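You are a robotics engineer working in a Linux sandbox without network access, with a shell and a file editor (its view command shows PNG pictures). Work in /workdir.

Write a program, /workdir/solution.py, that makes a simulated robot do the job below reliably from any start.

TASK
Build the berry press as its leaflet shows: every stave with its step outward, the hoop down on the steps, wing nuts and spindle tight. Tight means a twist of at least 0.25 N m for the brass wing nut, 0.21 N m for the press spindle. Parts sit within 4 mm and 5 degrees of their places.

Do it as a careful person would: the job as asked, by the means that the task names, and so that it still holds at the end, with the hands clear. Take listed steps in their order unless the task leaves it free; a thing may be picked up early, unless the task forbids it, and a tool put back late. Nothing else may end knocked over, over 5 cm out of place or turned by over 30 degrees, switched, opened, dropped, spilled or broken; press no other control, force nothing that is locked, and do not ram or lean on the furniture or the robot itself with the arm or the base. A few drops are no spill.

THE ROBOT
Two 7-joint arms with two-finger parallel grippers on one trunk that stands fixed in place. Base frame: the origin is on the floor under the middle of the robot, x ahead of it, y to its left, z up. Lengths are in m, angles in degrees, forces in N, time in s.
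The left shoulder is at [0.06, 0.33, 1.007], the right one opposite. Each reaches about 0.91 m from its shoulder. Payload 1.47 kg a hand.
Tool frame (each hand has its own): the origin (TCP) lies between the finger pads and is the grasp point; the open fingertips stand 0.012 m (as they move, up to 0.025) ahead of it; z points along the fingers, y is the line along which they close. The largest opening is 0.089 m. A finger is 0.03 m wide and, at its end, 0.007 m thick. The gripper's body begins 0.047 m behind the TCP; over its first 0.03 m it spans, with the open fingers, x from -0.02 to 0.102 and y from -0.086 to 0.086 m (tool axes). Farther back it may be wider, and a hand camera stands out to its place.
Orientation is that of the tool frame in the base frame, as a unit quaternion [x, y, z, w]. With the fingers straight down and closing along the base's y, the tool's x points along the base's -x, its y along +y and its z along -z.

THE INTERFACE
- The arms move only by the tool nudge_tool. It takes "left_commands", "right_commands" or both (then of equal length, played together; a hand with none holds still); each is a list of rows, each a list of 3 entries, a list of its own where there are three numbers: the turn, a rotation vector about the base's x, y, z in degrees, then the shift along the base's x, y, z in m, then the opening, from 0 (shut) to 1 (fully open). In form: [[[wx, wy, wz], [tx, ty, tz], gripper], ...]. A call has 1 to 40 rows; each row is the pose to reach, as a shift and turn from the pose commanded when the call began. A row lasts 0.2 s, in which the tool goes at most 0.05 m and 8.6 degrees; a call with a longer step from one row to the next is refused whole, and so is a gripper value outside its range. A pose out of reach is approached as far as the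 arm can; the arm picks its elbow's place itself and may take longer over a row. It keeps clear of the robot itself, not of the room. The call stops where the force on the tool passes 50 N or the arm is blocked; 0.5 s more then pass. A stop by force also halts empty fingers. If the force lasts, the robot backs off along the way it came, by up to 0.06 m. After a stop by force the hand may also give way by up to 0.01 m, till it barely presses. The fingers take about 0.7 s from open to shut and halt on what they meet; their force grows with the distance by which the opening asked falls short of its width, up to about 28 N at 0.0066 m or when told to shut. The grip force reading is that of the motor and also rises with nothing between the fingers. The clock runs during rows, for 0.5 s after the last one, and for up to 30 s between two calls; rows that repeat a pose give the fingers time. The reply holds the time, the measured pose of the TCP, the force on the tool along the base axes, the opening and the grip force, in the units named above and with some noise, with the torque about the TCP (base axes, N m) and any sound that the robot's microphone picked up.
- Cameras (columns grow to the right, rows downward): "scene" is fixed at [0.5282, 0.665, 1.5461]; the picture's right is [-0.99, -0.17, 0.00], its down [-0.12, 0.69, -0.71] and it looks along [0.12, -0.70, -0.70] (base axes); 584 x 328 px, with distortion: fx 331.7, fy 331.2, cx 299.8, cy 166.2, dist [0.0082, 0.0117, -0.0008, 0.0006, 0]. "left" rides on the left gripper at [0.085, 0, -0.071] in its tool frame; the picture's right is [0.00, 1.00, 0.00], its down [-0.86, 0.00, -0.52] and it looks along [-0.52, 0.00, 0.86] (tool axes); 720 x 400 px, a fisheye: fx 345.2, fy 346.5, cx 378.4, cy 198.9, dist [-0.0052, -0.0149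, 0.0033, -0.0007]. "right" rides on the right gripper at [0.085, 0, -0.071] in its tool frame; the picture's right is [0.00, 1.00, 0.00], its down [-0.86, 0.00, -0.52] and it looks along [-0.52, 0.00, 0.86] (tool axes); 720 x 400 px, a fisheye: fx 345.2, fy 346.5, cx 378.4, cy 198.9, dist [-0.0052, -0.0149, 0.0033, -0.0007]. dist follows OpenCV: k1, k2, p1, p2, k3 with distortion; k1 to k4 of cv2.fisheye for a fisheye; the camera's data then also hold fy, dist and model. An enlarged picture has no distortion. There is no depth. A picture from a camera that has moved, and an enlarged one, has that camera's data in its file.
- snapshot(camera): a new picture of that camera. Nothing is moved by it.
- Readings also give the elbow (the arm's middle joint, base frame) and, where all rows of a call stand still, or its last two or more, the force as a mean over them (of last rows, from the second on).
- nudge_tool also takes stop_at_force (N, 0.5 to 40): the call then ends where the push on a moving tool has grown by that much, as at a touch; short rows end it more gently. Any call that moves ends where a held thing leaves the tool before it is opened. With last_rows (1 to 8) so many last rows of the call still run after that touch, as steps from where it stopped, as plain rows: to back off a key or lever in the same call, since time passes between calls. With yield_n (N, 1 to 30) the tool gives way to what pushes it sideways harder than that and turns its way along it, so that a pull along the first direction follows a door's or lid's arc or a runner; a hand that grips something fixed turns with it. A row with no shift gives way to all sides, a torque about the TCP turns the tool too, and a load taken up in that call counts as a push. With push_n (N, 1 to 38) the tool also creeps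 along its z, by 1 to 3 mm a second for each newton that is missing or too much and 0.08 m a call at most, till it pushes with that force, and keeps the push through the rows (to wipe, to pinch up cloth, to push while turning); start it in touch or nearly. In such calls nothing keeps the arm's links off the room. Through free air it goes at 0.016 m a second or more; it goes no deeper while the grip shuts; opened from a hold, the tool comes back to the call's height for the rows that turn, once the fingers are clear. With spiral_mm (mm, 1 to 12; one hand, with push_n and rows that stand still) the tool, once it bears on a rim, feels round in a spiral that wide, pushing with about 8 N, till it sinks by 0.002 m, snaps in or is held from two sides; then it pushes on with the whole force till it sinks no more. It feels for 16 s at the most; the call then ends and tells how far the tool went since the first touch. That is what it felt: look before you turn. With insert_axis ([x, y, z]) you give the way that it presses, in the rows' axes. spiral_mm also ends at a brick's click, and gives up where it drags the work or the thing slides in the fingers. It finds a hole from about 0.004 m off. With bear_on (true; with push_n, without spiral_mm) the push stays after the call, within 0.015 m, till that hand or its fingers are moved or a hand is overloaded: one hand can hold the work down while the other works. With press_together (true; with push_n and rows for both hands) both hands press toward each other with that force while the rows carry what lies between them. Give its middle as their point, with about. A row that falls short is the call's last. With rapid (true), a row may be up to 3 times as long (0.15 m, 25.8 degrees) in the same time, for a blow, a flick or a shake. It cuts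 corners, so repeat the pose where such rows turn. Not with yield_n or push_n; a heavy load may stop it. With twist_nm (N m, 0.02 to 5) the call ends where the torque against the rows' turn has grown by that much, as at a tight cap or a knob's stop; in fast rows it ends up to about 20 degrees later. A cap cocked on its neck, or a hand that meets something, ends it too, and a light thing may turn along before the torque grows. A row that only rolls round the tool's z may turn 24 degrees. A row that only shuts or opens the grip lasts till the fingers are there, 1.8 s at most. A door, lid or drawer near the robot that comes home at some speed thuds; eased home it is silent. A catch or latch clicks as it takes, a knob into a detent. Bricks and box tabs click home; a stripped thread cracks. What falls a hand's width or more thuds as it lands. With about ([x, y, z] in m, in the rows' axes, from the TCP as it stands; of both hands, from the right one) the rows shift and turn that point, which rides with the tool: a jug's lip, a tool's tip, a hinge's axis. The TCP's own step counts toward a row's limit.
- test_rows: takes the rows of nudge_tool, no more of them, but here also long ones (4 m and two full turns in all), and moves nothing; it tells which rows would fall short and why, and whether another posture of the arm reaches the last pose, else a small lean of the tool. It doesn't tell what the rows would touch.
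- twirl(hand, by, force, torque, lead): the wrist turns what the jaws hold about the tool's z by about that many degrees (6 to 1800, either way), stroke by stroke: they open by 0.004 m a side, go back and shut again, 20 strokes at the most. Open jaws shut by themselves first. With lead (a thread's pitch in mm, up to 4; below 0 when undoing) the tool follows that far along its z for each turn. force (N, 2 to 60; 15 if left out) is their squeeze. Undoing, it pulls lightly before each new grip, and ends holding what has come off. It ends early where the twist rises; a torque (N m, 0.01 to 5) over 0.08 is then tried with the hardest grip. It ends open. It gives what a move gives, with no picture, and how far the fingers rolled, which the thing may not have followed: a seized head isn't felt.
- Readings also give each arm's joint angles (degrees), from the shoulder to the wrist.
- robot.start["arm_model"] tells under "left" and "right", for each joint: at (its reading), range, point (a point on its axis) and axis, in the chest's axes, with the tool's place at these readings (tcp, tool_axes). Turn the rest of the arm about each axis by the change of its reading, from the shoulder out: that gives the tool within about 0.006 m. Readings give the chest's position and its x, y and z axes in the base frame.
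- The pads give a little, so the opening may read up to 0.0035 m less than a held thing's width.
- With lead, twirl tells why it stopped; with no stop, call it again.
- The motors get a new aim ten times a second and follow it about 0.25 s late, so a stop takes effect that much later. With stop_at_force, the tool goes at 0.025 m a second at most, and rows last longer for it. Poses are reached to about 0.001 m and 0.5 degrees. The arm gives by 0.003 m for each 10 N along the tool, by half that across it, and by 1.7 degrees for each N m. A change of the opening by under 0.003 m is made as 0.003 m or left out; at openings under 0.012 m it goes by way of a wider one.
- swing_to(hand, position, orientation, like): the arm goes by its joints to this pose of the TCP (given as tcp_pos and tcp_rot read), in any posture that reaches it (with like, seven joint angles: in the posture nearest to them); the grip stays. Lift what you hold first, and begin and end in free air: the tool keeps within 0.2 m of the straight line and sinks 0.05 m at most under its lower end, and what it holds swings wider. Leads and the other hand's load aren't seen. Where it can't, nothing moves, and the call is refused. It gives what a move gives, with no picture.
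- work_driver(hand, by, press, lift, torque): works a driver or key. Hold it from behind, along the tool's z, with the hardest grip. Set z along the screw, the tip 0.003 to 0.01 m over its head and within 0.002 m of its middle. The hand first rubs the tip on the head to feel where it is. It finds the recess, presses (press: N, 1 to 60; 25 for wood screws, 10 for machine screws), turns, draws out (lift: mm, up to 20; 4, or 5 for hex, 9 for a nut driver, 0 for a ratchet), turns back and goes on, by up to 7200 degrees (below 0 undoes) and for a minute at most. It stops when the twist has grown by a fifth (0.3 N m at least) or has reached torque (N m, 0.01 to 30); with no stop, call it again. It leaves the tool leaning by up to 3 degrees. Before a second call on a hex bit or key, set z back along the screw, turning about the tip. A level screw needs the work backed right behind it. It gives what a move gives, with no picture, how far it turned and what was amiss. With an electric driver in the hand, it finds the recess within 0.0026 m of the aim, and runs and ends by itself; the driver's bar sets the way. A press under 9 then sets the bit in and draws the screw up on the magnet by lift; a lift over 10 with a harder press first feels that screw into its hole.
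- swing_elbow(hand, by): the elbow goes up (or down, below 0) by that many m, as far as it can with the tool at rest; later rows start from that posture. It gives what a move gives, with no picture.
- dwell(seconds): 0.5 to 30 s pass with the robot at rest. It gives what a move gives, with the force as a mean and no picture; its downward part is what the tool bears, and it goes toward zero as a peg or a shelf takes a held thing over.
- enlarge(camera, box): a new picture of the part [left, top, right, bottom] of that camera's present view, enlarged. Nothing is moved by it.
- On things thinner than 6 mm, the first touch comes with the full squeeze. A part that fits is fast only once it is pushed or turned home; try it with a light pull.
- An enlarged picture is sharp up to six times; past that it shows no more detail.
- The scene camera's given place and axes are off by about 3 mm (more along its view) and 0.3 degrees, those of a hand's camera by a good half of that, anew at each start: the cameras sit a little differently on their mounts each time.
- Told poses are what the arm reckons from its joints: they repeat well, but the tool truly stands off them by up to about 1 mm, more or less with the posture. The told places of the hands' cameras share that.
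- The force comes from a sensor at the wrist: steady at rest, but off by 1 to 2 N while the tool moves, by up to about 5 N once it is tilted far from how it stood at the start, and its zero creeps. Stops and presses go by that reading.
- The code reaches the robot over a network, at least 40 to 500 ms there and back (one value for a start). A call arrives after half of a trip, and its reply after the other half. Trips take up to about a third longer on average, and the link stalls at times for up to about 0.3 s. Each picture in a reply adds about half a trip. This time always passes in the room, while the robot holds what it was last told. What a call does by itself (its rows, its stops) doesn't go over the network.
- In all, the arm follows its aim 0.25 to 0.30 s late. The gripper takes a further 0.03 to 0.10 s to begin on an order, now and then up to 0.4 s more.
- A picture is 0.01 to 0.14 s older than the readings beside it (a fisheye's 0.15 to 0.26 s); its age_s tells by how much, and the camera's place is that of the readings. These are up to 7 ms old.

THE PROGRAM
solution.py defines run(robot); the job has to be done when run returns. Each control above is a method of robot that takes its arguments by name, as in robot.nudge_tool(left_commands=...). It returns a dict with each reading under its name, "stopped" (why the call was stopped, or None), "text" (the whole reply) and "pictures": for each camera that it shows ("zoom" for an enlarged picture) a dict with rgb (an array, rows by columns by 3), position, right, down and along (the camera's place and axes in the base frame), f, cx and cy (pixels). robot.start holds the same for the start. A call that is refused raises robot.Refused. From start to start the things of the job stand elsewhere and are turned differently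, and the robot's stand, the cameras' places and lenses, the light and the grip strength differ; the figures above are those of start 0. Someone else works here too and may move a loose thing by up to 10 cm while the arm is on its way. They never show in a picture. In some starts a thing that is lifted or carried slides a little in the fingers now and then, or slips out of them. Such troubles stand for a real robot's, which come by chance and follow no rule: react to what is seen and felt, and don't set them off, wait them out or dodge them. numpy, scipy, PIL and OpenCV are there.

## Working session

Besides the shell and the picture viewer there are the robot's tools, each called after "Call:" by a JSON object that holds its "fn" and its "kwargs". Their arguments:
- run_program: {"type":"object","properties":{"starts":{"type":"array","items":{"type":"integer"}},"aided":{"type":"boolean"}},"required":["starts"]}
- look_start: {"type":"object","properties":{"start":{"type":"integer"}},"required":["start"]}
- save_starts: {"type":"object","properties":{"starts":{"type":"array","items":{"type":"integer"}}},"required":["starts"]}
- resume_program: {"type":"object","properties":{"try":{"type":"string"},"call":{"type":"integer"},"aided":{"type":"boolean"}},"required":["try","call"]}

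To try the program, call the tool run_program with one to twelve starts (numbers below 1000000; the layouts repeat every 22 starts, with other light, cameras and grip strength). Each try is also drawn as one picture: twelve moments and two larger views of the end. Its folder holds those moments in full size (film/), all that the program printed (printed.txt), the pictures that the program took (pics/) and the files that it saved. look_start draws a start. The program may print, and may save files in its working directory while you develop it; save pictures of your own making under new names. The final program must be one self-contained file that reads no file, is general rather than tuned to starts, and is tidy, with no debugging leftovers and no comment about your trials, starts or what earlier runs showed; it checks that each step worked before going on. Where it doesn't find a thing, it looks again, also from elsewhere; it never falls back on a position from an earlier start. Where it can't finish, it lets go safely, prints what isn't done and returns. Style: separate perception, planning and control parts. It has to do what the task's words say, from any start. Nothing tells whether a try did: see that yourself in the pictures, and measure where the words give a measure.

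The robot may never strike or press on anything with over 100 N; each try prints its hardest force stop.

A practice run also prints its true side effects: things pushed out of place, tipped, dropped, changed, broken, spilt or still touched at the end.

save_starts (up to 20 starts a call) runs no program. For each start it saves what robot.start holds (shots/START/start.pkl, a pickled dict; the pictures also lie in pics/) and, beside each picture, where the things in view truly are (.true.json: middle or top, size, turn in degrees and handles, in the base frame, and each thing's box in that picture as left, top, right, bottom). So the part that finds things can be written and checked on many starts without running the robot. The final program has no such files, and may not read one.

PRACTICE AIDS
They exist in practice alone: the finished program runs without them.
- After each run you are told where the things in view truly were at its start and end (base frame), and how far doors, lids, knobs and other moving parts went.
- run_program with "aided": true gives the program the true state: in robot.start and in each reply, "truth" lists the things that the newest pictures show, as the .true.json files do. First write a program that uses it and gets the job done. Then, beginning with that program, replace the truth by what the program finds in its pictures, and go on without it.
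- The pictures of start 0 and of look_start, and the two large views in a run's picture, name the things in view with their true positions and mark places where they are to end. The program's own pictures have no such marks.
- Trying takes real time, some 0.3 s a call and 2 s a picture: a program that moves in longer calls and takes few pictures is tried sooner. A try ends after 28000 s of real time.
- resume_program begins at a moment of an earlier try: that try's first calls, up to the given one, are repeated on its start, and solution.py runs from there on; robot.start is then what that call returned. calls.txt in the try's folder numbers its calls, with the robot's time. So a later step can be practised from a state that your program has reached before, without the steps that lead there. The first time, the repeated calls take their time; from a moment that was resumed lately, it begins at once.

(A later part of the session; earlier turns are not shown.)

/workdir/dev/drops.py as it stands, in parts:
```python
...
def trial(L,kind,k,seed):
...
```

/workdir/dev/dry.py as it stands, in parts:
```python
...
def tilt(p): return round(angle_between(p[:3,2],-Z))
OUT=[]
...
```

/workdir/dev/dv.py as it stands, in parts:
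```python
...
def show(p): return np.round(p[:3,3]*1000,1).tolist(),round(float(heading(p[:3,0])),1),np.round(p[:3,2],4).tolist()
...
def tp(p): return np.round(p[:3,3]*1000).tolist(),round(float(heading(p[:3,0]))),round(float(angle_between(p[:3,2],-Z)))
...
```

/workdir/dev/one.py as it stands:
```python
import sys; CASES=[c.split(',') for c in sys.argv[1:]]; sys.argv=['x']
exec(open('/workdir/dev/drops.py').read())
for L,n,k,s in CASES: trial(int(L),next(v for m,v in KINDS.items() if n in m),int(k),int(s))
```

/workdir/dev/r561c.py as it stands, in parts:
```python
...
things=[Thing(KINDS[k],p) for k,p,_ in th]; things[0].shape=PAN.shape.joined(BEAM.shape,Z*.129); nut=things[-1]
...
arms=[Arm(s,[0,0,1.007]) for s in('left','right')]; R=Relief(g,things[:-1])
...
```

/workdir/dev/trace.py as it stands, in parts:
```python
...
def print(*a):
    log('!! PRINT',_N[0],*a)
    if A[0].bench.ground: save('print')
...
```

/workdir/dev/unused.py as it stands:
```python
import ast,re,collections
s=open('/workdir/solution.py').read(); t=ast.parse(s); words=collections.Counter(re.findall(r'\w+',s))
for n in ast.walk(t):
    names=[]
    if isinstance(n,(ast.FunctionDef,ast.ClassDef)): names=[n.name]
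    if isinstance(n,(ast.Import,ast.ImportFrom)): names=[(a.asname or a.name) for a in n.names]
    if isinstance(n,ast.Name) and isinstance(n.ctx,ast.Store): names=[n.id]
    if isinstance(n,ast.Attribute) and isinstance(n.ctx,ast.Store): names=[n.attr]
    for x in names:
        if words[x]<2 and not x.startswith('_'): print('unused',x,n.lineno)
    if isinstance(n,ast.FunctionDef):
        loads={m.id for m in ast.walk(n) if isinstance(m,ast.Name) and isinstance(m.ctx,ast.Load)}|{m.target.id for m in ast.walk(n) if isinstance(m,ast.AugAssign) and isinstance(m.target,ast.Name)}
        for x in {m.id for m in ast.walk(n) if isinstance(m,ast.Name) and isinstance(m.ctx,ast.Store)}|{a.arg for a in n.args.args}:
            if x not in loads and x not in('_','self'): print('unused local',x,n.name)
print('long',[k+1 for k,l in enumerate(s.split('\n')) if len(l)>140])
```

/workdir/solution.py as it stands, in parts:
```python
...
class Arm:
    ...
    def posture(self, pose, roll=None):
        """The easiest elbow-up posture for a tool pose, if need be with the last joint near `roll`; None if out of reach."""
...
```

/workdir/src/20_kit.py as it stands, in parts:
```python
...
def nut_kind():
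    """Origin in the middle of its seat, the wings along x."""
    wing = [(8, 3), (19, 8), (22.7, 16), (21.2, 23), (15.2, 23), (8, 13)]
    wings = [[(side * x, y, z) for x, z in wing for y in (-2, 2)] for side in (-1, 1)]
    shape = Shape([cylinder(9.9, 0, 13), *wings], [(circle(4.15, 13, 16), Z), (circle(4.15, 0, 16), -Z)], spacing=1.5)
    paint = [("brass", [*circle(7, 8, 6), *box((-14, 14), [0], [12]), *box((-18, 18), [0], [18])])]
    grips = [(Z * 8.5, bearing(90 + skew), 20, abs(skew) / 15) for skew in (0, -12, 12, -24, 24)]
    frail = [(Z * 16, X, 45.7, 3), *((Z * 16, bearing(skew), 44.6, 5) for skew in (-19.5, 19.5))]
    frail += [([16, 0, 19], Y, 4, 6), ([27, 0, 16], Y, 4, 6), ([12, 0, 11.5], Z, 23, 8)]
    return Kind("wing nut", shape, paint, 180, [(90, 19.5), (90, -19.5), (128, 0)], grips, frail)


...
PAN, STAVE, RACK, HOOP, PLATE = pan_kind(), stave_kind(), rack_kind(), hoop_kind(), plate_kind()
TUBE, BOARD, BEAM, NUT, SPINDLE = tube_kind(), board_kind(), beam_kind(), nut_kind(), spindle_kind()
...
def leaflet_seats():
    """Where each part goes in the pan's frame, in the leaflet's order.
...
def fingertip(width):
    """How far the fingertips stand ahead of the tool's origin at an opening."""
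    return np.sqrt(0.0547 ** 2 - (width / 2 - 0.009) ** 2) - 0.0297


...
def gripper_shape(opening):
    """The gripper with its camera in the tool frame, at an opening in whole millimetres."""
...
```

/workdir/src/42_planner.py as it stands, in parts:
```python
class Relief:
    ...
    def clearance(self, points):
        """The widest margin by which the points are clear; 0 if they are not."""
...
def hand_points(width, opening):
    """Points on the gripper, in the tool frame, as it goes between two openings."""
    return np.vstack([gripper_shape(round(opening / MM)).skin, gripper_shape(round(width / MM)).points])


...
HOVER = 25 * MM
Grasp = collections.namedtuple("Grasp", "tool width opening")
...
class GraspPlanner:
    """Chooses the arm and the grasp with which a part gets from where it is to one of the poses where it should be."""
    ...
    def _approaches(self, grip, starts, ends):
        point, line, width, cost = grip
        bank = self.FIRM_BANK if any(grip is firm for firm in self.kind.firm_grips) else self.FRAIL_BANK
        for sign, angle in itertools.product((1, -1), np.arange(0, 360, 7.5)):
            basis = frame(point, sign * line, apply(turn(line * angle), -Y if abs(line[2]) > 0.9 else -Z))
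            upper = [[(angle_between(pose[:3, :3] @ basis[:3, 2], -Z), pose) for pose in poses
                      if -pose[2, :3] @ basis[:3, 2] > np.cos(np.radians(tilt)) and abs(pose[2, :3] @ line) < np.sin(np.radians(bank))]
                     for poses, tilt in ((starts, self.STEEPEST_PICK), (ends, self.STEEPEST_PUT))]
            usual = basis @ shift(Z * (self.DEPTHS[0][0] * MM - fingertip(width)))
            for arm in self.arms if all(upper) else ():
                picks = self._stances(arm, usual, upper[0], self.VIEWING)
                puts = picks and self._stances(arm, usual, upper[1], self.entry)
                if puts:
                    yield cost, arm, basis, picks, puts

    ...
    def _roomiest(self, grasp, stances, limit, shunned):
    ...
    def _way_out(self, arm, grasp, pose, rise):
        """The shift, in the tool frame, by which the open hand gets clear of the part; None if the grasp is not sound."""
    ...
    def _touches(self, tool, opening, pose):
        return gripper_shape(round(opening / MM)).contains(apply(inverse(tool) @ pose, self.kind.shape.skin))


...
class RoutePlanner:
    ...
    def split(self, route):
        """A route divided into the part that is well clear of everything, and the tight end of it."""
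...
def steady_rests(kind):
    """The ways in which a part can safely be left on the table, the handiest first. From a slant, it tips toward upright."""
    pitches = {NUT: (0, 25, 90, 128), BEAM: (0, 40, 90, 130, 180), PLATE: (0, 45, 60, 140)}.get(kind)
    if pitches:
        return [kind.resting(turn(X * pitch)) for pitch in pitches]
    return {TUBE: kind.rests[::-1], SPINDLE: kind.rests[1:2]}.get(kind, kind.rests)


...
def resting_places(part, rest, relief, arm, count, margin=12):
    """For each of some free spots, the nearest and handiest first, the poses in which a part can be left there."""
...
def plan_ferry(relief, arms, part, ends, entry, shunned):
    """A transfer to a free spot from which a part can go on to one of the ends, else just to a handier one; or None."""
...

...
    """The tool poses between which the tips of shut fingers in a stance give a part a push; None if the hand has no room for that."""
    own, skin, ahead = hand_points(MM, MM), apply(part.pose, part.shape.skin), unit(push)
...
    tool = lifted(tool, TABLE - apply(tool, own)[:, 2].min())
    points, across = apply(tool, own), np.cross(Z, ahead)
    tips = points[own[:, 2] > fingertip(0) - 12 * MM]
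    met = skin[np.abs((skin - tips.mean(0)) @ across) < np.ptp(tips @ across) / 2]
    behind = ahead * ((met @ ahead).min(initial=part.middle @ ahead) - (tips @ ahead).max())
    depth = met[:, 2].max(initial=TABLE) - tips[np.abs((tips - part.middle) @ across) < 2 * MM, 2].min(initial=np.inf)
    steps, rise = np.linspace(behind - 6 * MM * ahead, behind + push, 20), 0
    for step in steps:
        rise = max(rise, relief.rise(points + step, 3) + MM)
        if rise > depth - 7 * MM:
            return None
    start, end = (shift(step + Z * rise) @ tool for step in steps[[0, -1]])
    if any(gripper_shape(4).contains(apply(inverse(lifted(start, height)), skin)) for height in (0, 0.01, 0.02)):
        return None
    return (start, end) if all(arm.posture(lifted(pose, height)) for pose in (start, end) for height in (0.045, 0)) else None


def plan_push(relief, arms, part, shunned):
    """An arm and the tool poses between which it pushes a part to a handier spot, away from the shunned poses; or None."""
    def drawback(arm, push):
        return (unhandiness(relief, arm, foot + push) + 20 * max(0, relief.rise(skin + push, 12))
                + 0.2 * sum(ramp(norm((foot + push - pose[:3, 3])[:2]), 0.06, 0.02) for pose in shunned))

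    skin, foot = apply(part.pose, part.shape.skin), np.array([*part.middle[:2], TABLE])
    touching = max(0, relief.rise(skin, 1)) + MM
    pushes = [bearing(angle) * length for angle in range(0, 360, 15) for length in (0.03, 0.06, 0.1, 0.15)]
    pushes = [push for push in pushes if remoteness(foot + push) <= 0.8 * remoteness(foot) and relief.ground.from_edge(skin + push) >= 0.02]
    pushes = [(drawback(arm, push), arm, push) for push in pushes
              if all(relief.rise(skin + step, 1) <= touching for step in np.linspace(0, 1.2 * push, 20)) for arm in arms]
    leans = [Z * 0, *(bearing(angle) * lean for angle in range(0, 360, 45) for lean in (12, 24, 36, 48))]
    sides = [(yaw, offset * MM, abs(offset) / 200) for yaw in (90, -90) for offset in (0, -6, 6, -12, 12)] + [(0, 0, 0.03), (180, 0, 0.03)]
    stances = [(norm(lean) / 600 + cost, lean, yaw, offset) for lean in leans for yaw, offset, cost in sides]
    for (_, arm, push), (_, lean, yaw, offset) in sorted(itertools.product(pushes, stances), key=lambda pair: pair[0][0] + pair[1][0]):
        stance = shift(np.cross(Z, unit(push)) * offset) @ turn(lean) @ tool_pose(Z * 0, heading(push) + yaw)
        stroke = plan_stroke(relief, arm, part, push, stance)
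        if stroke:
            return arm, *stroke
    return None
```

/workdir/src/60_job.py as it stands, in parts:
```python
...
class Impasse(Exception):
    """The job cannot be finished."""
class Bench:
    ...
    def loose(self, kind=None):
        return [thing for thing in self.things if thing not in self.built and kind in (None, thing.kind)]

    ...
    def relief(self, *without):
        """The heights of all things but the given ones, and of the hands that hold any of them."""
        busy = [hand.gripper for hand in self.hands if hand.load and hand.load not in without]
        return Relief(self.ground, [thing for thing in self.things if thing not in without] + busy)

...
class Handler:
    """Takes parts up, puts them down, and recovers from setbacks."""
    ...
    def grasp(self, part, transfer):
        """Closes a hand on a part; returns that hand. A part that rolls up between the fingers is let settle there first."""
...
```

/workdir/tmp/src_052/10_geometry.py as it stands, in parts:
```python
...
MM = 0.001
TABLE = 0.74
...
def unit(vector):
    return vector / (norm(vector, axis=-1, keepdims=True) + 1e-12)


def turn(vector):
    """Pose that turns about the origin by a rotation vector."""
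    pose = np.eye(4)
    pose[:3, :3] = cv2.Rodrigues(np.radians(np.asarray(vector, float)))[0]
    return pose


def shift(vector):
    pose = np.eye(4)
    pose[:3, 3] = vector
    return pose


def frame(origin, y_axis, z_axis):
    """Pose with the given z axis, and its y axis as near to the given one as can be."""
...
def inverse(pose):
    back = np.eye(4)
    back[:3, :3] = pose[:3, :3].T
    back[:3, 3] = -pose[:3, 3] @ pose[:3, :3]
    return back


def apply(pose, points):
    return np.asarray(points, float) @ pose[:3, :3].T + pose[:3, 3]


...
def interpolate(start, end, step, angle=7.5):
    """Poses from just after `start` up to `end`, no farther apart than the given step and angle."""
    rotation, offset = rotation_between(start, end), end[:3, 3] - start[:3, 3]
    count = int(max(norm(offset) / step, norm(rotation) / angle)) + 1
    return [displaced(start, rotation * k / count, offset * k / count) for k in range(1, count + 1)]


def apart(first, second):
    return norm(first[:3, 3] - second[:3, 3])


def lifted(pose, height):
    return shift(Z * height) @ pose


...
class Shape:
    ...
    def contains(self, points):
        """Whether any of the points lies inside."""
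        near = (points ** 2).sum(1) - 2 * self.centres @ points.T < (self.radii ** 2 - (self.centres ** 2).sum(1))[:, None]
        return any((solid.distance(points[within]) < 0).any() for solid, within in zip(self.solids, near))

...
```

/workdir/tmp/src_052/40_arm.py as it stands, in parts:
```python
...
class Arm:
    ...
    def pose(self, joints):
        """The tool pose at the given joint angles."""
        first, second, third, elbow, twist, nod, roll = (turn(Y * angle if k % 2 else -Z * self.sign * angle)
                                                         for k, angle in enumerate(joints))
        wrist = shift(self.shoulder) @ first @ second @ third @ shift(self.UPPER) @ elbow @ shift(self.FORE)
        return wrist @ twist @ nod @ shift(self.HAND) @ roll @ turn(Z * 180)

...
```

View /workdir/runs/053_start561/film.png

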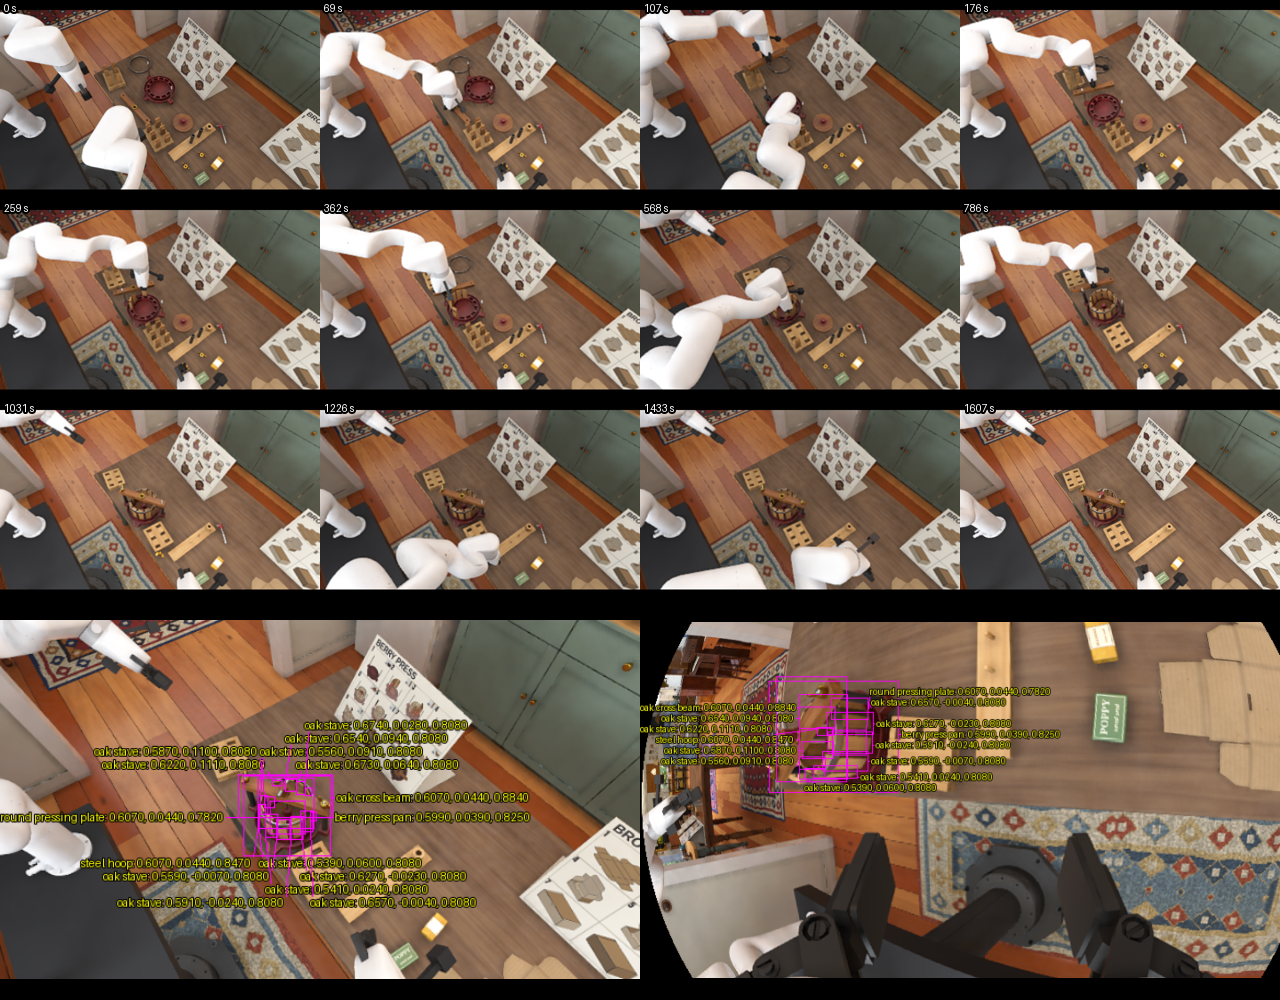

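```bash
cd /workdir && L=$(find runs/053_start561 -name log.txt); sed -n '29,31p;44,50p;63,67p' $L | cut -c1-190; python - <<'E'
p='src/20_kit.py'; s=open(p).read()
s=s.replace("([12, 0, 11.5], Z, 23, 8)]","([20, 0, 17], apply(turn(Y * -24.5), Z), 15.2, 15)]"); open(p,'w').write(s)
E
cat > tmp/q.py <<'E'
exec(open('dev/r561c.py').read().split("ims=[]")[0])
pan=things[0]; seat=leaflet_seats()[18]; ends=[lifted(pan.pose@seat.pose,seat.gap)@turn(Z*a) for a in range(0,360,20)]; entry=seat.entry-seat.gap+HOVER
print(NUT.grips[-1]); G=NUT.grips[-1]
for pt in ([20,0,17],[21.7,0,17.5],[18,0,16]):
    NUT.grips=[G._replace(point=np.array(pt)*MM)]
    t0=time.time(); t=plan_ferry(R,arms,nut,ends,entry,[]); print(pt,time.time()-t0,t and (t.cost,tp(t.start@t.grasp.tool),tp(t.end@t.grasp.tool),show(t.end)))
E
time python tmp/q.py
```

```text
#471 t1112 nudge r 14 {'stop_at_force': 7} (515.2 -234.7 765.4 y-96.3 t0.2) F 0.5 -0.7 2.2 M -0.01 -0.06 -0.03 w60.1 j7 123  
#472 t1113 nudge r 2  (515.3 -233.8 765.3 y-96.3 t0.1) F 1.0 -0.1 1.0 M 0.01 0.04 0.00 w14.8 j7 123  the held thing left the tool; the commanded p
#473 t1114 nudge r 2  (515.3 -233.8 765.4 y-96.3 t0.1) F 0.5 0.3 0.4 M -0.01 0.10 0.01 w19.2 j7 123  
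#483 look r [279, 111, 479, 311]
    refit wing nut (516.4 -206.4 749.9 y-47.6 t90.0) moved -0.3 -0.0 0.0 rot -0.0 0.0 -0.0 score 0.97 0.95 0.95 
#484 t1170 nudge r 2  (500.9 -220.4 824.4 y-137.7 t0.0) F 0.5 0.4 0.4 M -0.05 0.06 0.00 w60.1 j7 158  
#485 t1173 nudge r 14 {'stop_at_force': 7} (501.1 -221.4 763.7 y-137.7 t0.0) F 0.5 0.1 -0.1 M 0.00 0.07 0.00 w60.1 j7 163  
#486 t1175 nudge r 2  (501.3 -221.3 764.1 y-137.7 t0.0) F 0.6 0.3 -0.1 M -0.03 0.08 0.00 w44.5 j7 163  
#487 t1177 nudge r 6  (501.1 -220.4 804.3 y-137.7 t0.0) F 0.5 0.1 -0.5 M 0.00 0.08 0.00 w44.5 j7 159  
#488 t1180 nudge r 20  (566.8 -307.2 804.9 y-91.6 t46.6) F 0.1 0.8 0.4 M -0.03 0.06 -0.06 w0.8 j7 168  the held thing left the tool; the commanded p
    refit wing nut (538.9 -270.8 740.0 y54.3 t0.0) moved 0.7 0.1 0.4 rot 0.0 -0.0 0.1 score 0.99  
#499 t1221 nudge r 2  (531.5 -275.2 828.2 y30.3 t0.1) F 0.4 0.4 0.1 M -0.04 0.06 0.00 w26.8 j7 -35  
#500 t1225 nudge r 14 {'stop_at_force': 7} (531.2 -275.6 768.2 y30.3 t0.2) F 0.6 0.8 0.2 M -0.10 0.09 0.01 w26.8 j7 -41  
#501 t1226 nudge r 2  (531.2 -275.6 768.2 y30.3 t0.1) F 0.6 0.6 0.4 M -0.07 0.10 0.00 w18.9 j7 -41  
#502 t1227 nudge r 6  (531.3 -275.2 800.4 y30.3 t0.1) F 0.5 0.3 0.3 M -0.02 0.08 0.01 w0.0 j7 -38  the held thing left the tool; the commanded p
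edge 0.00800323486328125
Grip(point=array([0.02 , 0.   , 0.017]), line=array([-0.41469324,  0.        ,  0.90996127]), width=0.0152, cost=15)
[20, 0, 17] 7.966878890991211 None
[21.7, 0, 17.5] 7.776679277420044 None
[18, 0, 16] 7.68146538734436 None
real	0m24.373s
user	0m24.541s
sys	0m0.136s
```

```bash
cd /workdir && python - <<'E'
p='src/20_kit.py'; s=open(p).read()
s=s.replace(", ([20, 0, 17], apply(turn(Y * -24.5), Z), 15.2, 15)]\n","]\n    frail += [([21.5, side, 17.5], unit(np.array([-0.41, -0.15 * side, 0.91])), 15.3, 15) for side in (-1, 1)]\n"); open(p,'w').write(s)
E
cat > tmp/q.py <<'E'
exec(open('dev/r561c.py').read().split("ims=[]")[0])
pan=things[0]; seat=leaflet_seats()[18]; ends=[lifted(pan.pose@seat.pose,seat.gap)@turn(Z*a) for a in range(0,360,20)]; entry=seat.entry-seat.gap+HOVER
NUT.grips=NUT.grips[-2:]
t0=time.time(); t=plan_ferry(R,arms,nut,ends,entry,[]); print(time.time()-t0,t and (t.cost,tp(t.start@t.grasp.tool),tp(t.end@t.grasp.tool),show(t.end),t.grasp))
if not t:
  for G in NUT.grips:
    for tw in NUT.twins:
      P=nut.pose@tw; line=P[:3,:3]@G.line
      if abs(line[2])<.05:
        for d in (2,5):
          for o in (-5,0,5):
            tool=frame(apply(P,G.point),line,-Z)@shift([o*MM,0,d*MM-fingertip(G.width)])
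            q=apply(inverse(tool)@P,NUT.shape.skin); x,y,z=q.T; y=y[(np.abs(x)<.0125)&(z<fingertip(G.width)-.0028)&(np.abs(y)<G.width/2+.002)]
            print(round(apply(P,G.point)[2]-TABLE,4),d,o,R.clearance(apply(tool,hand_points(G.width,G.width+.007))),len(y) and round(np.ptp(y),4),gripper_shape(18).contains(q))
E
time python tmp/q.py
```

```text
edge 0.00800323486328125
18.243379592895508 None
0.0036 2 -5 8 0.0168 True
0.0036 2 0 5 0.0151 False
0.0036 2 5 3 0.0151 False
0.0036 5 -5 0 0.0174 True
0.0036 5 0 0 0.0157 False
0.0036 5 5 0 0.0157 False
0.0161 2 -5 0 0.0143 False
0.0161 2 0 0 0.0143 False
0.0161 2 5 0 0.0143 True
0.0161 5 -5 0 0.0157 False
0.0161 5 0 0 0.0157 False
0.0161 5 5 0 0.017 True
real	0m19.108s
user	0m19.402s
sys	0m0.096s
```

```bash
cd /workdir && cat > tmp/q2.py <<'E'
exec(open('dev/r561c.py').read().split("ims=[]")[0])
arm=arms[1]; rest=steady_rests(NUT)[2]; poses=resting_places(nut,rest,R,arm,1)[0]
P=GraspPlanner(R,arms[1:],NUT,HOVER); starts=[nut.pose@t for t in NUT.twins]
for G in NUT.grips[-2:]:
    for cost,arm,basis,picks,puts in P._approaches(G,starts,poses):
        for o in (0,-.005,.005):
            g=Grasp(basis@shift([o,0,.002-fingertip(G.width)]),G.width,G.width+.007)
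            c,p=P._roomiest(g,picks,99,())
            if p is not None:
                q=apply(inverse(g.tool),NUT.shape.skin); x,y,z=q.T; y=y[(np.abs(x)<.0125)&(z<fingertip(G.width)-.0028)&(np.abs(y)<G.width/2+.002)]
                print(o,tp(p@g.tool),round(c,1),round(P._roomiest(g,puts,99,())[0],1),len(y) and round(np.ptp(y),4),gripper_shape(18).contains(q),P._touches(p@g.tool,g.opening,p),P._way_out(arm,g,p,.06) is not None)
E
time python tmp/q2.py
```

```text
edge 0.00800323486328125
real	0m2.061s
user	0m2.375s
sys	0m0.084s
```

```bash
cd /workdir && sed -i 's/apply(turn(line \* angle), -Y if abs(line\[2\]) > 0.9 else -Z))/apply(turn(line * angle), np.cross(X, line) if abs(line[2]) > 0.5 else -Z))/' src/42_planner.py && grep -n "np.cross(X, line)" src/42_planner.py && python tmp/q2.py && python tmp/q.py; cat > tmp/stop.py <<'E'
_take9=Handler.take
def take9(self,part,t):
    if abs(t.grasp.width-.02)<1e-4: raise Impasse("ready for the firm grip")
    return _take9(self,part,t)
Handler.take=take9
E
./build.sh dev/trace.py tmp/state.py tmp/stop.py
```

```text
115:            basis = frame(point, sign * line, apply(turn(line * angle), np.cross(X, line) if abs(line[2]) > 0.5 else -Z))
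edge 0.00800323486328125
-0.005 ([529.0, -238.0, 767.0], -74, 7) 0.8 0.4 0.0169 True True False
0 ([530.0, -240.0, 767.0], -74, 1) 1.3 0.6 0.0151 False False True
-0.005 ([528.0, -235.0, 767.0], -74, 1) 0.8 0.6 0.0169 True True False
0.005 ([531.0, -245.0, 767.0], -74, 1) 2.1 0.6 0.0151 False False True
0.005 ([529.0, -238.0, 767.0], 106, 7) 0.9 0.4 0.0169 True True False
0 ([530.0, -240.0, 767.0], 106, 1) 1.3 0.6 0.0151 False False True
-0.005 ([531.0, -245.0, 767.0], 106, 1) 2.1 0.6 0.0151 False False True
0.005 ([528.0, -235.0, 767.0], 106, 1) 0.8 0.6 0.0169 True True False
edge 0.00800323486328125
10.812568426132202 (np.float64(21.050690593818626), ([530.0, -240.0, 767.0], 106, 1), ([587.0, -344.0, 772.0], -27, 20), ([600.0, -361.5, 749.9], 180.0, [0.0, 1.0, 0.0]), Grasp(tool=array([[-0.84421853,  0.40621944,  0.34968677,  0.01346303],
       [-0.31654955,  0.14861687, -0.93686147,  0.0225322 ],
       [-0.43254069, -0.901609  ,  0.00312347,  0.01742821],
       [ 0.        ,  0.        ,  0.        ,  1.        ]]), width=0.015300000000000001, opening=0.0223))
2540 solution.py
```

Call:
{"fn": "resume_program", "kwargs": {"try": "052_start561", "call": 448}}

```text
start 561: the program ran to its end; ended at 1153 s after 48 calls; force stops 0; side effects: none; picture: runs/054_start561/film.png
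truly, at the start (base frame, m): berry press pan middle [0.751, 0.102, 0.825], turned -91.0 degrees; oak stave middle [0.561, 0.401, 0.8], turned -12.0 degrees; oak stave middle [0.551, 0.354, 0.8], turned -12.0 degrees; oak stave middle [0.541, 0.307, 0.8], turned -12.0 degrees; oak stave middle [0.616, 0.39, 0.8], turned -12.0 degrees; oak stave middle [0.606, 0.343, 0.8], turned -12.0 degrees; oak stave middle [0.596, 0.296, 0.8], turned -12.0 degrees; oak stave middle [0.549, -0.088, 0.8], turned 173.0 degrees; oak stave middle [0.543, -0.136, 0.8], turned 173.0 degrees; oak stave middle [0.537, -0.183, 0.8], turned 173.0 degrees; oak stave middle [0.604, -0.095, 0.8], turned 173.0 degrees; oak stave middle [0.598, -0.143, 0.8], turned 173.0 degrees; oak stave middle [0.592, -0.19, 0.8], turned 173.0 degrees; steel hoop middle [0.783, 0.356, 0.748], turned 61.0 degrees; round pressing plate middle [0.729, -0.157, 0.766], turned -7.0 degrees; oak cross beam middle [0.568, 0.085, 0.754], turned -85.0 degrees
truly, at the end (base frame, m): berry press pan middle [0.598, 0.04, 0.825], turned -58.0 degrees; oak stave middle [0.673, 0.066, 0.808], turned -73.0 degrees; oak stave middle [0.622, 0.112, 0.808], turned -13.0 degrees; oak stave middle [0.556, 0.092, 0.808], turned 47.0 degrees; oak stave middle [0.539, 0.06, 0.808], turned 77.0 degrees; oak stave middle [0.653, 0.096, 0.808], turned -43.0 degrees; oak stave middle [0.586, 0.111, 0.808], turned 17.0 degrees; oak stave middle [0.674, 0.029, 0.808], turned -103.0 degrees; oak stave middle [0.627, -0.021, 0.808], turned -163.0 degrees; oak stave middle [0.559, -0.006, 0.808], turned 138.0 degrees; oak stave middle [0.541, 0.024, 0.808], turned 107.0 degrees; oak stave middle [0.657, -0.002, 0.808], turned -133.0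 degrees; oak stave middle [0.591, -0.023, 0.808], turned 168.0 degrees; steel hoop middle [0.607, 0.045, 0.847], turned 57.0 degrees; round pressing plate middle [0.607, 0.045, 0.782], turned 34.0 degrees; oak cross beam middle [0.607, 0.044, 0.884], turned -58.0 degrees
```

```bash
cd /workdir; L=$(find runs/054_start561 -name log.txt); grep -v " look " $L | sed -n '3,70p' | cut -c1-175
```

```text
#449 t1031 nudge l 15  (500.1 419.5 1060.1 y13.2 t38.2) F 1.7 -0.9 0.0 M 0.14 0.16 -0.03 w88.8 j7 -18  
#450 t1037 nudge r 27  (462.2 -259.6 855.9 y106.3 t0.9) F 0.5 0.6 -0.2 M -0.09 0.06 0.00 w60.1 j7 -95  
#452 t1040 nudge r 7  (529.8 -239.8 826.7 y106.3 t1.0) F 0.4 0.3 0.3 M -0.03 0.03 0.00 w60.1 j7 -94  
    refit wing nut (530.0 -213.1 749.9 y-48.5 t90.0) moved 0.8 0.1 0.0 rot -0.0 0.0 -0.3 score 0.95 0.94 0.96 
#454 t1042 nudge r 2  (529.7 -239.9 826.9 y106.1 t1.0) F 0.4 0.3 0.3 M -0.03 0.04 0.00 w22.0 j7 -94  
#455 t1046 nudge r 14 {'stop_at_force': 7} (530.1 -239.6 766.7 y106.3 t1.0) F 0.4 0.4 0.2 M -0.05 0.04 0.00 w22.0 j7 -94  
#456 t1047 nudge r 2  (530.3 -239.5 767.0 y105.7 t0.8) F 0.3 0.5 0.4 M -0.02 -0.01 -0.01 w17.2 j7 -94  
#457 t1049 nudge r 6  (530.5 -240.0 806.7 y105.7 t1.0) F 0.3 -0.1 -0.4 M 0.02 0.02 0.00 w15.6 j7 -94  
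#458 t1054 nudge r 25  (586.7 -344.0 797.5 y-27.1 t20.7) F 0.6 0.4 -0.6 M -0.04 0.07 0.01 w15.6 j7 15  
    held wing nut (601.1 -358.3 780.6 y-178.5 t86.5) moved 1.1 3.0 5.3 rot -3.7 5.3 1.6 score 0.66  
#460 t1057 nudge r 6  (584.4 -347.3 791.1 y-26.9 t16.0) F 0.4 0.2 -0.6 M -0.02 0.04 0.01 w15.6 j7 12  
#461 t1058 nudge r 2  (584.3 -347.4 791.2 y-26.9 t16.0) F 0.5 0.2 -0.7 M 0.00 0.06 0.01 w15.6 j7 12  
#462 t1060 nudge r 11 {'stop_at_force': 4} (584.8 -347.7 772.7 y-27.0 t15.8) F 0.0 0.0 0.2 M -0.01 0.00 0.00 w15.6 j7 12  the force on the tool changed by as much as w
#463 t1062 nudge r 2  (584.8 -347.6 772.7 y-27.1 t15.8) F 0.2 0.3 -0.1 M -0.02 0.00 0.01 w22.0 j7 12  
#464 t1065 nudge r 13 {'stop_at_force': 10} (579.1 -351.7 832.8 y-27.0 t15.8) F 0.3 0.0 -0.3 M 0.01 0.03 0.00 w22.0 j7 13  
#465 t1069 nudge r 19  (484.9 -290.0 1050.0 y-0.3 t42.5) F -0.1 0.0 0.3 M 0.02 0.03 0.00 w88.8 j7 25  
#467 t1072 nudge r 10  (591.5 -420.1 1053.2 y0.0 t35.2) F 0.3 0.3 0.4 M -0.02 0.08 -0.03 w88.8 j7 -8  
    TRACK wing nut * (606.7 -357.3 749.9 y-160.7 t90.0) moved 2.4 3.5 -6.5 like 0.81 
#469 t1099 nudge r 26  (533.4 -361.4 854.5 y109.3 t0.2) F 0.2 0.2 0.3 M -0.02 0.01 0.00 w60.1 j7 -124  
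#471 t1102 nudge r 7  (599.8 -337.5 823.6 y109.3 t0.2) F 0.8 0.2 0.4 M -0.01 0.10 0.01 w60.1 j7 -127  
    refit wing nut (607.3 -356.7 749.9 y-160.6 t90.0) moved 0.6 0.6 0.0 rot -0.0 0.0 0.1 score 0.98 0.97 0.98 
#473 t1104 nudge r 2  (600.4 -336.6 823.7 y109.4 t0.1) F 0.7 0.2 0.6 M -0.01 0.10 0.00 w60.1 j7 -127  
#474 t1108 nudge r 14 {'stop_at_force': 7} (599.9 -336.7 764.5 y109.4 t0.1) F 0.1 0.1 0.0 M -0.01 0.00 0.01 w60.1 j7 -130  
#475 t1109 nudge r 2  (600.0 -336.6 764.8 y109.4 t0.1) F 0.4 0.1 0.1 M 0.00 0.04 0.00 w44.5 j7 -130  
#476 t1111 nudge r 6  (600.2 -336.3 804.7 y109.4 t0.1) F 0.3 0.2 -0.1 M -0.02 0.04 -0.01 w44.5 j7 -128  
#477 t1116 nudge r 22  (629.7 -350.4 794.2 y30.4 t66.3) F 0.1 -0.2 0.2 M 0.02 0.10 0.02 w44.5 j7 -160  TANGLED 37 33 -41 134 161 52 -160 
    held wing nut (635.5 -353.0 768.7 y120.0 t25.4) moved 0.3 -0.0 -0.2 rot 0.0 0.2 -0.1 score 0.97  
#479 t1118 nudge r 2  (630.1 -349.9 794.8 y29.6 t66.6) F 0.2 -0.1 0.0 M 0.02 0.07 0.01 w44.5 j7 -160  TANGLED 37 33 -41 134 161 52 -160 
#480 t1120 nudge r 11 {'stop_at_force': 4} (630.3 -350.0 769.8 y29.8 t66.9) F 0.4 0.1 0.9 M 0.02 0.11 -0.01 w22.7 j7 -160  TANGLED 35 38 -39 133 163 56 -160 the force on the t
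#481 t1122 nudge r 2  (630.2 -349.5 769.7 y30.0 t66.7) F -0.2 0.1 0.5 M 0.01 0.05 -0.02 w58.4 j7 -160  TANGLED 36 38 -39 133 163 56 -160 
#482 t1125 nudge r 13 {'stop_at_force': 10} (629.7 -349.5 829.8 y30.0 t66.7) F 0.4 0.3 0.3 M 0.00 0.07 -0.04 w58.4 j7 -160  TANGLED 39 27 -44 135 158 47 -160 
#483 t1128 nudge r 10 {'stop_at_force': 15} (629.0 -349.2 859.4 y30.0 t66.7) F 0.3 0.1 0.5 M 0.02 0.09 -0.01 w88.8 j7 -160  TANGLED 41 21 -45 135 155 42 -160 
#484 t1129 swing r 0  (644.5 -307.9 886.6 y11.4 t59.4) F 0.8 -0.1 0.2 M 0.03 0.08 0.05 w88.8 j7 -128  
#485 t1130 swing r 0  (665.5 -305.9 940.1 y8.3 t52.4) F 0.8 0.2 0.2 M 0.00 0.09 0.03 w88.8 j7 -96  
#486 t1132 swing r 0  (696.7 -325.6 1027.7 y6.8 t48.9) F 0.2 0.2 -0.2 M 0.01 0.00 -0.02 w88.8 j7 -64  
#487 t1133 swing r 0  (723.2 -341.0 1154.9 y3.4 t55.2) F 0.5 0.6 0.4 M -0.03 0.10 -0.07 w88.8 j7 -32  
#488 t1135 swing r 0  (721.4 -330.2 1304.6 y-0.0 t69.9) F -0.2 0.2 0.1 M 0.02 0.00 -0.05 w88.8 j7 -0  
#489 t1137 swing r 0  (617.2 -329.9 1153.2 y-0.4 t15.1) F 0.3 0.2 0.0 M -0.03 0.04 -0.01 w88.8 j7 0  
#490 t1140 nudge r 11  (521.2 -290.4 1050.6 y0.6 t39.9) F 0.3 0.2 0.5 M 0.00 0.10 -0.02 w88.8 j7 8  
#492 t1143 nudge r 10  (628.0 -419.9 1054.3 y0.8 t32.8) F 0.6 0.5 0.2 M -0.05 0.10 -0.04 w88.8 j7 -17  
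    TRACK wing nut * (615.8 -356.6 738.8 y16.0 t0.0) moved -24.8 -6.7 -4.4 like 0.87 
!! PRINT 493 Stopped, because ready for the firm grip. Not done: wing nut 2, spindle.
#494 t1153 nudge r 10  (500.2 -420.0 1060.1 y-12.9 t38.3) F 0.5 0.2 0.4 M -0.03 0.08 0.01 w88.8 j7 -32  
```

```bash
cd /workdir && cat > dev/pushcmp.py <<'E'
import sys; LS=sys.argv[1:]; sys.argv=['x']
exec(open('/workdir/dev/drops.py').read())
s=open('/workdir/tmp/src_047/42_planner.py').read(); exec(s[s.index('def plan_stroke'):].replace('plan_stroke','old_stroke').replace('plan_push','old_push'))
def contact(plan,part):
    if not plan: return 'none'
    _,a,b=plan; sk=apply(part.pose,part.shape.skin); ps=interpolate(a,b,.002)
    k=next((k for k,p in enumerate(ps) if gripper_shape(1).contains(apply(inverse(p),sk))),None)
    return 'MISS' if k is None else '%d/%d,t%d'%(2*k+2,apart(a,b)*1000,tilt(a))
def persist(s,step,seat):
    b=s.bench; part=b.loose(seat.kind)[0]; Rl=b.relief(part)
    OUT.append('old '+contact(old_push(Rl,b.arms,part,[]),part)); OUT.append('new '+contact(plan_push(Rl,b.arms,part,[]),part))
Handler.persist=persist
for seed in range(4):
  for L in map(int,LS):
    for kind,k in ((NUT,1),(SPINDLE,1),(TUBE,1),(STAVE,1),(PLATE,0),(PLATE,1),(BEAM,1),(HOOP,0),(NUT,3)):
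        os.environ['TOUCH']='1'*(seed!=1); trial(L,kind,k,seed+500*(seed==1))
E
(OMP_NUM_THREADS=1 timeout 170 python dev/pushcmp.py 0 > tmp/pc_a.txt 2>&1 & OMP_NUM_THREADS=1 timeout 170 python dev/pushcmp.py 3 > tmp/pc_b.txt 2>&1; wait); cat tmp/pc_a.txt tmp/pc_b.txt | cut -c4-120
```

```text
L0 wing nut r1 s0 (0.59 -0.41) 0s old 18/67,t12 new 12/65,t0
L0 spindle r1 s0 (0.66 -0.27) 0s old 24/67,t0 new 22/65,t0
L0 tube r1 s0 (0.90 -0.32) 1s old 18/157,t24 new 14/155,t24
L0 stave r1 s0 (0.65 -0.26) 2s old 28/37,t12 new 12/35,t24
L0 plate r0 s0 (0.68 -0.30) 0s old MISS new MISS
L0 plate r1 s0 (0.67 -0.20) 0s old 50/67,t0 new 10/65,t0
L0 beam r1 s0 (0.68 0.07) 0s old 66/67,t24 new 12/105,t0
L0 hoop r0 s0 (0.84 0.24) 2s old 10/67,t36 new 6/65,t36
L0 wing nut r3 s0 (0.57 -0.41) 0s old 26/67,t0 new 24/65,t0
L0 wing nut r1 s501 (0.84 0.05) 4s old 18/157,t48 new 12/155,t48
L0 spindle r1 s501 (0.86 -0.31) 1s old 32/157,t36 new 8/155,t36
L0 tube r1 s501 (0.84 0.05) 6s old 12/157,t48 new 4/155,t48
L0 stave r1 s501 (0.84 0.05) 9s old 22/107,t36 new 6/65,t48
L0 plate r0 s501 (0.88 -0.24) 15s old none new 48/155,t48
L0 plate r1 s501 (0.86 -0.31) 11s old 98/157,t48 new 16/105,t48
L0 beam r1 s501 (0.85 -0.31) 3s old 10/67,t24 new 4/105,t36
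L0 hoop r0 s501 (0.86 -0.31) 0s old none new none
L0 wing nut r3 s501 (0.84 0.05) 4s old 28/157,t48 new 14/155,t48
L0 wing nut r1 s2 (0.69 -0.17) 2s old 14/107,t36 new 12/105,t36
L0 spindle r1 s2 (0.55 -0.33) 1s old MISS new none
L0 tube r1 s2 (0.85 -0.30) 7s old 14/37,t24 new 10/35,t24
L0 stave r1 s2 (0.68 0.03) 0s old 14/37,t0 new 12/35,t0
L0 plate r0 s2 (0.68 -0.23) 0s old MISS new MISS
L0 plate r1 s2 (0.67 -0.25) 0s old MISS new 14/35,t0
L0 beam r1 s2 (0.64 0.08) 9s old 16/107,t48 new none
L0 hoop r0 s2 (0.85 0.29) 2s old 10/107,t48 new 6/105,t36
L0 wing nut r3 s2 (0.68 -0.17) 4s old MISS new 18/105,t36
L0 wing nut r1 s3 (0.70 -0.16) 0s old 10/107,t24 new 6/105,t24
L0 spindle r1 s3 (0.53 -0.34) 0s old 10/37,t0 new 8/35,t0
L0 tube r1 s3 (0.64 -0.31) 9s old 16/37,t48 new 10/35,t12
L0 stave r1 s3 (0.61 0.16) 0s old 24/37,t0 new 12/35,t0
L0 plate r0 s3 (0.73 -0.17) 0s old 50/107,t12 new 6/105,t12
L0 plate r1 s3 (0.67 -0.21) 0s old 50/67,t0 new 12/35,t12
L0 beam r1 s3 (0.67 0.14) 0s old MISS new 12/35,t0
L0 hoop r0 s3 (0.72 0.25) 0s old 8/37,t0 new 6/35,t0
L0 wing nut r3 s3 (0.70 -0.16) 0s old 14/107,t24 new 8/105,t24
L3 wing nut r1 s0 (0.81 -0.37) 0s old 34/157,t36 new 28/155,t36
L3 spindle r1 s0 (0.69 -0.20) 0s old 28/37,t12 new 12/35,t0
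L3 tube r1 s0 (0.84 -0.28) 4s old 20/67,t48 new 6/155,t36
L3 stave r1 s0 (0.70 -0.01) 0s old 10/37,t24 new 10/35,t24
L3 plate r0 s0 (0.78 -0.15) 0s old 38/37,t12 new 8/65,t12
L3 plate r1 s0 (0.77 -0.26) 0s old MISS new 20/35,t0
L3 beam r1 s0 (0.76 0.12) 0s old MISS new 12/35,t0
L3 hoop r0 s0 (0.76 0.28) 0s old 8/37,t0 new 6/35,t0
L3 wing nut r3 s0 (0.80 -0.38) 0s old 36/157,t24 new 28/155,t24
L3 wing nut r1 s501 (0.85 -0.39) 1s old 14/157,t36 new 2/155,t36
L3 spindle r1 s501 (0.84 -0.24) 2s old 16/107,t36 new 4/105,t36
L3 tube r1 s501 (0.89 -0.11) 26s old 24/37,t48 new 12/35,t48
L3 stave r1 s501 (0.87 0.04) 50s old 14/37,t36 new 14/35,t48
L3 plate r0 s501 (0.84 -0.24) 3s old 78/107,t24 new 48/65,t36
L3 plate r1 s501 (0.84 -0.24) 3s old MISS new 6/65,t36
L3 beam r1 s501 (0.80 -0.11) 2s old 8/37,t0 new 6/35,t0
L3 hoop r0 s501 (0.84 -0.50) 0s old 12/37,t12 new 10/35,t12
L3 wing nut r3 s501 (0.85 -0.39) 0s old 18/157,t36 new 4/155,t36
L3 wing nut r1 s2 (0.55 -0.29) 0s old 14/37,t0 new 12/35,t0
L3 spindle r1 s2 (0.74 -0.21) 0s old 36/67,t0 new 12/35,t0
L3 tube r1 s2 (0.70 -0.19) 0s old 18/37,t0 new 12/35,t0
L3 stave r1 s2 (0.66 0.16) 2s old none new 22/35,t24
L3 plate r0 s2 (0.86 -0.24) 5s old MISS new 8/65,t36
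L3 plate r1 s2 (0.79 -0.26) 1s old 66/67,t24 new 4/65,t24
L3 beam r1 s2 (0.76 0.15) 1s old 54/107,t24 new 8/105,t12
L3 hoop r0 s2 (0.79 0.28) 0s old 8/37,t0 new 6/35,t0
L3 wing nut r3 s2 (0.65 -0.29) 0s old 18/67,t0 new 16/65,t0
L3 wing nut r1 s3 (0.58 -0.37) 0s old 14/67,t0 new 12/65,t0
L3 spindle r1 s3 (0.69 -0.20) 0s old 8/37,t0 new 8/35,t0
L3 tube r1 s3 (0.78 -0.24) 0s old 20/37,t24 new 10/35,t24
L3 stave r1 s3 (0.52 0.29) 0s old none new none
L3 plate r0 s3 (0.89 -0.13) 22s old MISS new 48/105,t48
```

```bash
cd /workdir && python - <<'E'
p='src/42_planner.py'; s=open(p).read()
old=s[s.index('def plan_stroke'):s.index('def plan_push')]
new='''def plan_stroke(relief, arm, part, push, stance):
    """The tool poses between which the tips of shut fingers in a stance give a part a push; None if they have no room or miss it."""
    def meets(pose):
        return gripper_shape(1).contains(apply(inverse(pose), skin))

    own, skin, ahead = hand_points(MM, MM), apply(part.pose, part.shape.skin), unit(push)
    tool = shift(part.middle) @ stance @ shift(-Z * fingertip(0))
    tool = lifted(tool, TABLE - apply(tool, own)[:, 2].min())
    points, across = apply(tool, own), np.cross(Z, ahead)
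    tips = points[own[:, 2] > fingertip(0) - 12 * MM]
    lane = np.vstack([skin[np.abs((skin - tips.mean(0)) @ across) < np.ptp(tips @ across) / 2], part.middle])
    behind = ahead * ((lane @ ahead).min() - (tips @ ahead).max())
    depth = lane[:, 2].max() - tips[np.abs((tips - part.middle) @ across) < 2 * MM, 2].min(initial=np.inf)
    steps, rise = np.linspace(behind - 7 * MM * ahead, behind + push, 20), 0
    for step in steps:
        rise = max(rise, relief.rise(points + step, 3) + MM)
        if rise > depth - 7 * MM:
            return None
    start, *way, end = (shift(step + Z * rise) @ tool for step in steps)
    if any(meets(shift(2 * MM * ahead + Z * height) @ start) for height in (0, 0.01, 0.02)) or not any(map(meets, way[:10])):
        return None
    return (start, end) if all(arm.posture(lifted(pose, height)) for pose in (start, end) for height in (0.045, 0)) else None


'''
s=s.replace(old,new); open(p,'w').write(s)
E
./build.sh; python dev/unused.py
(OMP_NUM_THREADS=1 timeout 110 python dev/pushcmp.py 0 > tmp/pc_a.txt 2>&1 & OMP_NUM_THREADS=1 timeout 150 python dev/dry.py 0 1 16 > tmp/pc_b.txt 2>&1; wait); grep -c . tmp/pc_a.txt; grep "new none\|new MISS\|plate r0\|Error" tmp/pc_a.txt | cut -c4-120; cat tmp/pc_b.txt; diff tmp/solution_049.py solution.py
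```

```text
2446 solution.py
long []
25
L0 plate r0 s0 (0.68 -0.30) 0s old MISS new 14/36,t0
L0 plate r0 s501 (0.88 -0.24) 19s old none new 48/156,t48
L0 hoop r0 s501 (0.86 -0.31) 0s old none new none
L0 spindle r1 s2 (0.55 -0.33) 1s old MISS new none
L0 plate r0 s2 (0.68 -0.23) 4s old MISS new 54/106,t0
L0 beam r1 s2 (0.64 0.08) 10s old 16/107,t48 new none
L0 48s pan(599, -45, -54) rod635 pan:R4.7/15>15/r20,3 F-win:R9.1/38>38/r12,12/w44 F-win:R10.7/0>67/r12,12/w44 win:R6.2/25>0/r20,5 spi:R5.1/26>52/r8,5/w13
L1 51s pan(602, -46, -52) rod640 pan:R4.7/15>15/r20,3 F-win:R5.4/7>8/r5,20/w45 F-spi:R9.2/15>16/r12,20/w25 spi:R5.4/18>67/r20,8/w13
374a375
>     frail += [([21.5, side, 17.5], unit(np.array([-0.41, -0.15 * side, 0.91])), 15.3, 15) for side in (-1, 1)]
1378c1379
<             basis = frame(point, sign * line, apply(turn(line * angle), -Y if abs(line[2]) > 0.9 else -Z))
---
>             basis = frame(point, sign * line, apply(turn(line * angle), np.cross(X, line) if abs(line[2]) > 0.5 else -Z))
1632,1635c1633,1639
< def plan_stroke(relief, arm, part, push, attitude):
<     """The tool poses between which shut fingers in an attitude give a part a push; None if they have no room for that."""
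<     own, corners, ahead = hand_points(MM, MM), apply(part.pose, part.shape.corners), unit(push)
<     tool = shift(part.middle) @ attitude @ shift(-Z * fingertip(0))
---
> def plan_stroke(relief, arm, part, push, stance):
>     """The tool poses between which the tips of shut fingers in a stance give a part a push; None if they have no room or miss it."""
>     def meets(pose):
>         return gripper_shape(1).contains(apply(inverse(pose), skin))
> 
>     own, skin, ahead = hand_points(MM, MM), apply(part.pose, part.shape.skin), unit(push)
>     tool = shift(part.middle) @ stance @ shift(-Z * fingertip(0))
1637,1639c1641,1646
<     points, top = apply(tool, own), corners[:, 2].max()
<     behind = ahead * ((corners @ ahead).min() - (points[points[:, 2] < top] @ ahead).max())
<     steps, rise = np.linspace(behind - 8 * MM * ahead, behind + push, 20), 0
---
>     points, across = apply(tool, own), np.cross(Z, ahead)
>     tips = points[own[:, 2] > fingertip(0) - 12 * MM]
>     lane = np.vstack([skin[np.abs((skin - tips.mean(0)) @ across) < np.ptp(tips @ across) / 2], part.middle])
>     behind = ahead * ((lane @ ahead).min() - (tips @ ahead).max())
>     depth = lane[:, 2].max() - tips[np.abs((tips - part.middle) @ across) < 2 * MM, 2].min(initial=np.inf)
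>     steps, rise = np.linspace(behind - 7 * MM * ahead, behind + push, 20), 0
1642c1649
<         if TABLE + rise > top - 7 * MM:
---
>         if rise > depth - 7 * MM:
1644c1651,1653
<     start, end = (shift(step + Z * rise) @ tool for step in steps[[0, -1]])
---
>     start, *way, end = (shift(step + Z * rise) @ tool for step in steps)
>     if any(meets(shift(2 * MM * ahead + Z * height) @ start) for height in (0, 0.01, 0.02)) or not any(map(meets, way[:10])):
>         return None
1661,1663c1670,1674
<     stances = [(norm(lean) / 600 + cost, lean, yaw) for lean in leans for yaw, cost in ((90, 0), (-90, 0), (0, 0.03), (180, 0.03))]
<     for (_, arm, push), (_, lean, yaw) in sorted(itertools.product(pushes, stances), key=lambda pair: pair[0][0] + pair[1][0]):
<         stroke = plan_stroke(relief, arm, part, push, turn(lean) @ tool_pose(Z * 0, heading(push) + yaw))
---
>     sides = [(yaw, offset * MM, abs(offset) / 200) for yaw in (90, -90) for offset in (0, -6, 6, -12, 12)] + [(0, 0, 0.03), (180, 0, 0.03)]
>     stances = [(norm(lean) / 600 + cost, lean, yaw, offset) for lean in leans for yaw, offset, cost in sides]
>     for (_, arm, push), (_, lean, yaw, offset) in sorted(itertools.product(pushes, stances), key=lambda pair: pair[0][0] + pair[1][0]):
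>         stance = shift(np.cross(Z, unit(push)) * offset) @ turn(lean) @ tool_pose(Z * 0, heading(push) + yaw)
>         stroke = plan_stroke(relief, arm, part, push, stance)
2228c2239
<         self.shunned.append(shift(part.middle))
---
>         self.shunned += [shift(part.middle), shift(part.middle + (end - start)[:3, 3])]
2239a2251,2252
>     UPRIGHT_REACH = 0.682
> 
2250c2263
<         self.seats[:12] = self.farthest_first(self.seats[:6]) + self.farthest_first(self.seats[6:12])
---
>         self.seats[:12] = self.hardest_first(self.seats[:6]) + self.hardest_first(self.seats[6:12])
2302,2306c2315,2326
<     def farthest_first(self, seats):
<         """The seats of one step of the leaflet, in the order that leaves the hand on their side room to lean toward its shoulder."""
<         pan = self.bench.pan.pose
<         arm = max(self.bench.arms, key=lambda arm: arm.sign * sum((pan @ seat.pose - pan)[1, 3] for seat in seats))
<         return sorted(seats, key=lambda seat: -norm((pan @ seat.pose)[:3, 3] - arm.shoulder))
---
>     def hardest_first(self, seats):
>         """The seats of one step of the leaflet, first those at which the hand needs the room of a neighbour.
> 
>         At the far ones it has to lean toward its shoulder; at those beside a rod it has to keep away from that.
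>         """
>         def ease(seat):
>             place = (self.bench.pan.pose @ seat.pose)[:3, 3]
>             reach = min(norm((place - arm.shoulder)[:2]) for arm in self.bench.arms)
>             handy, clear = reach < self.UPRIGHT_REACH, norm(RODS - seat.pose[:3, 3], axis=1).min() > 0.06
>             return handy, handy and clear, -reach
> 
>         return sorted(seats, key=ease)
```

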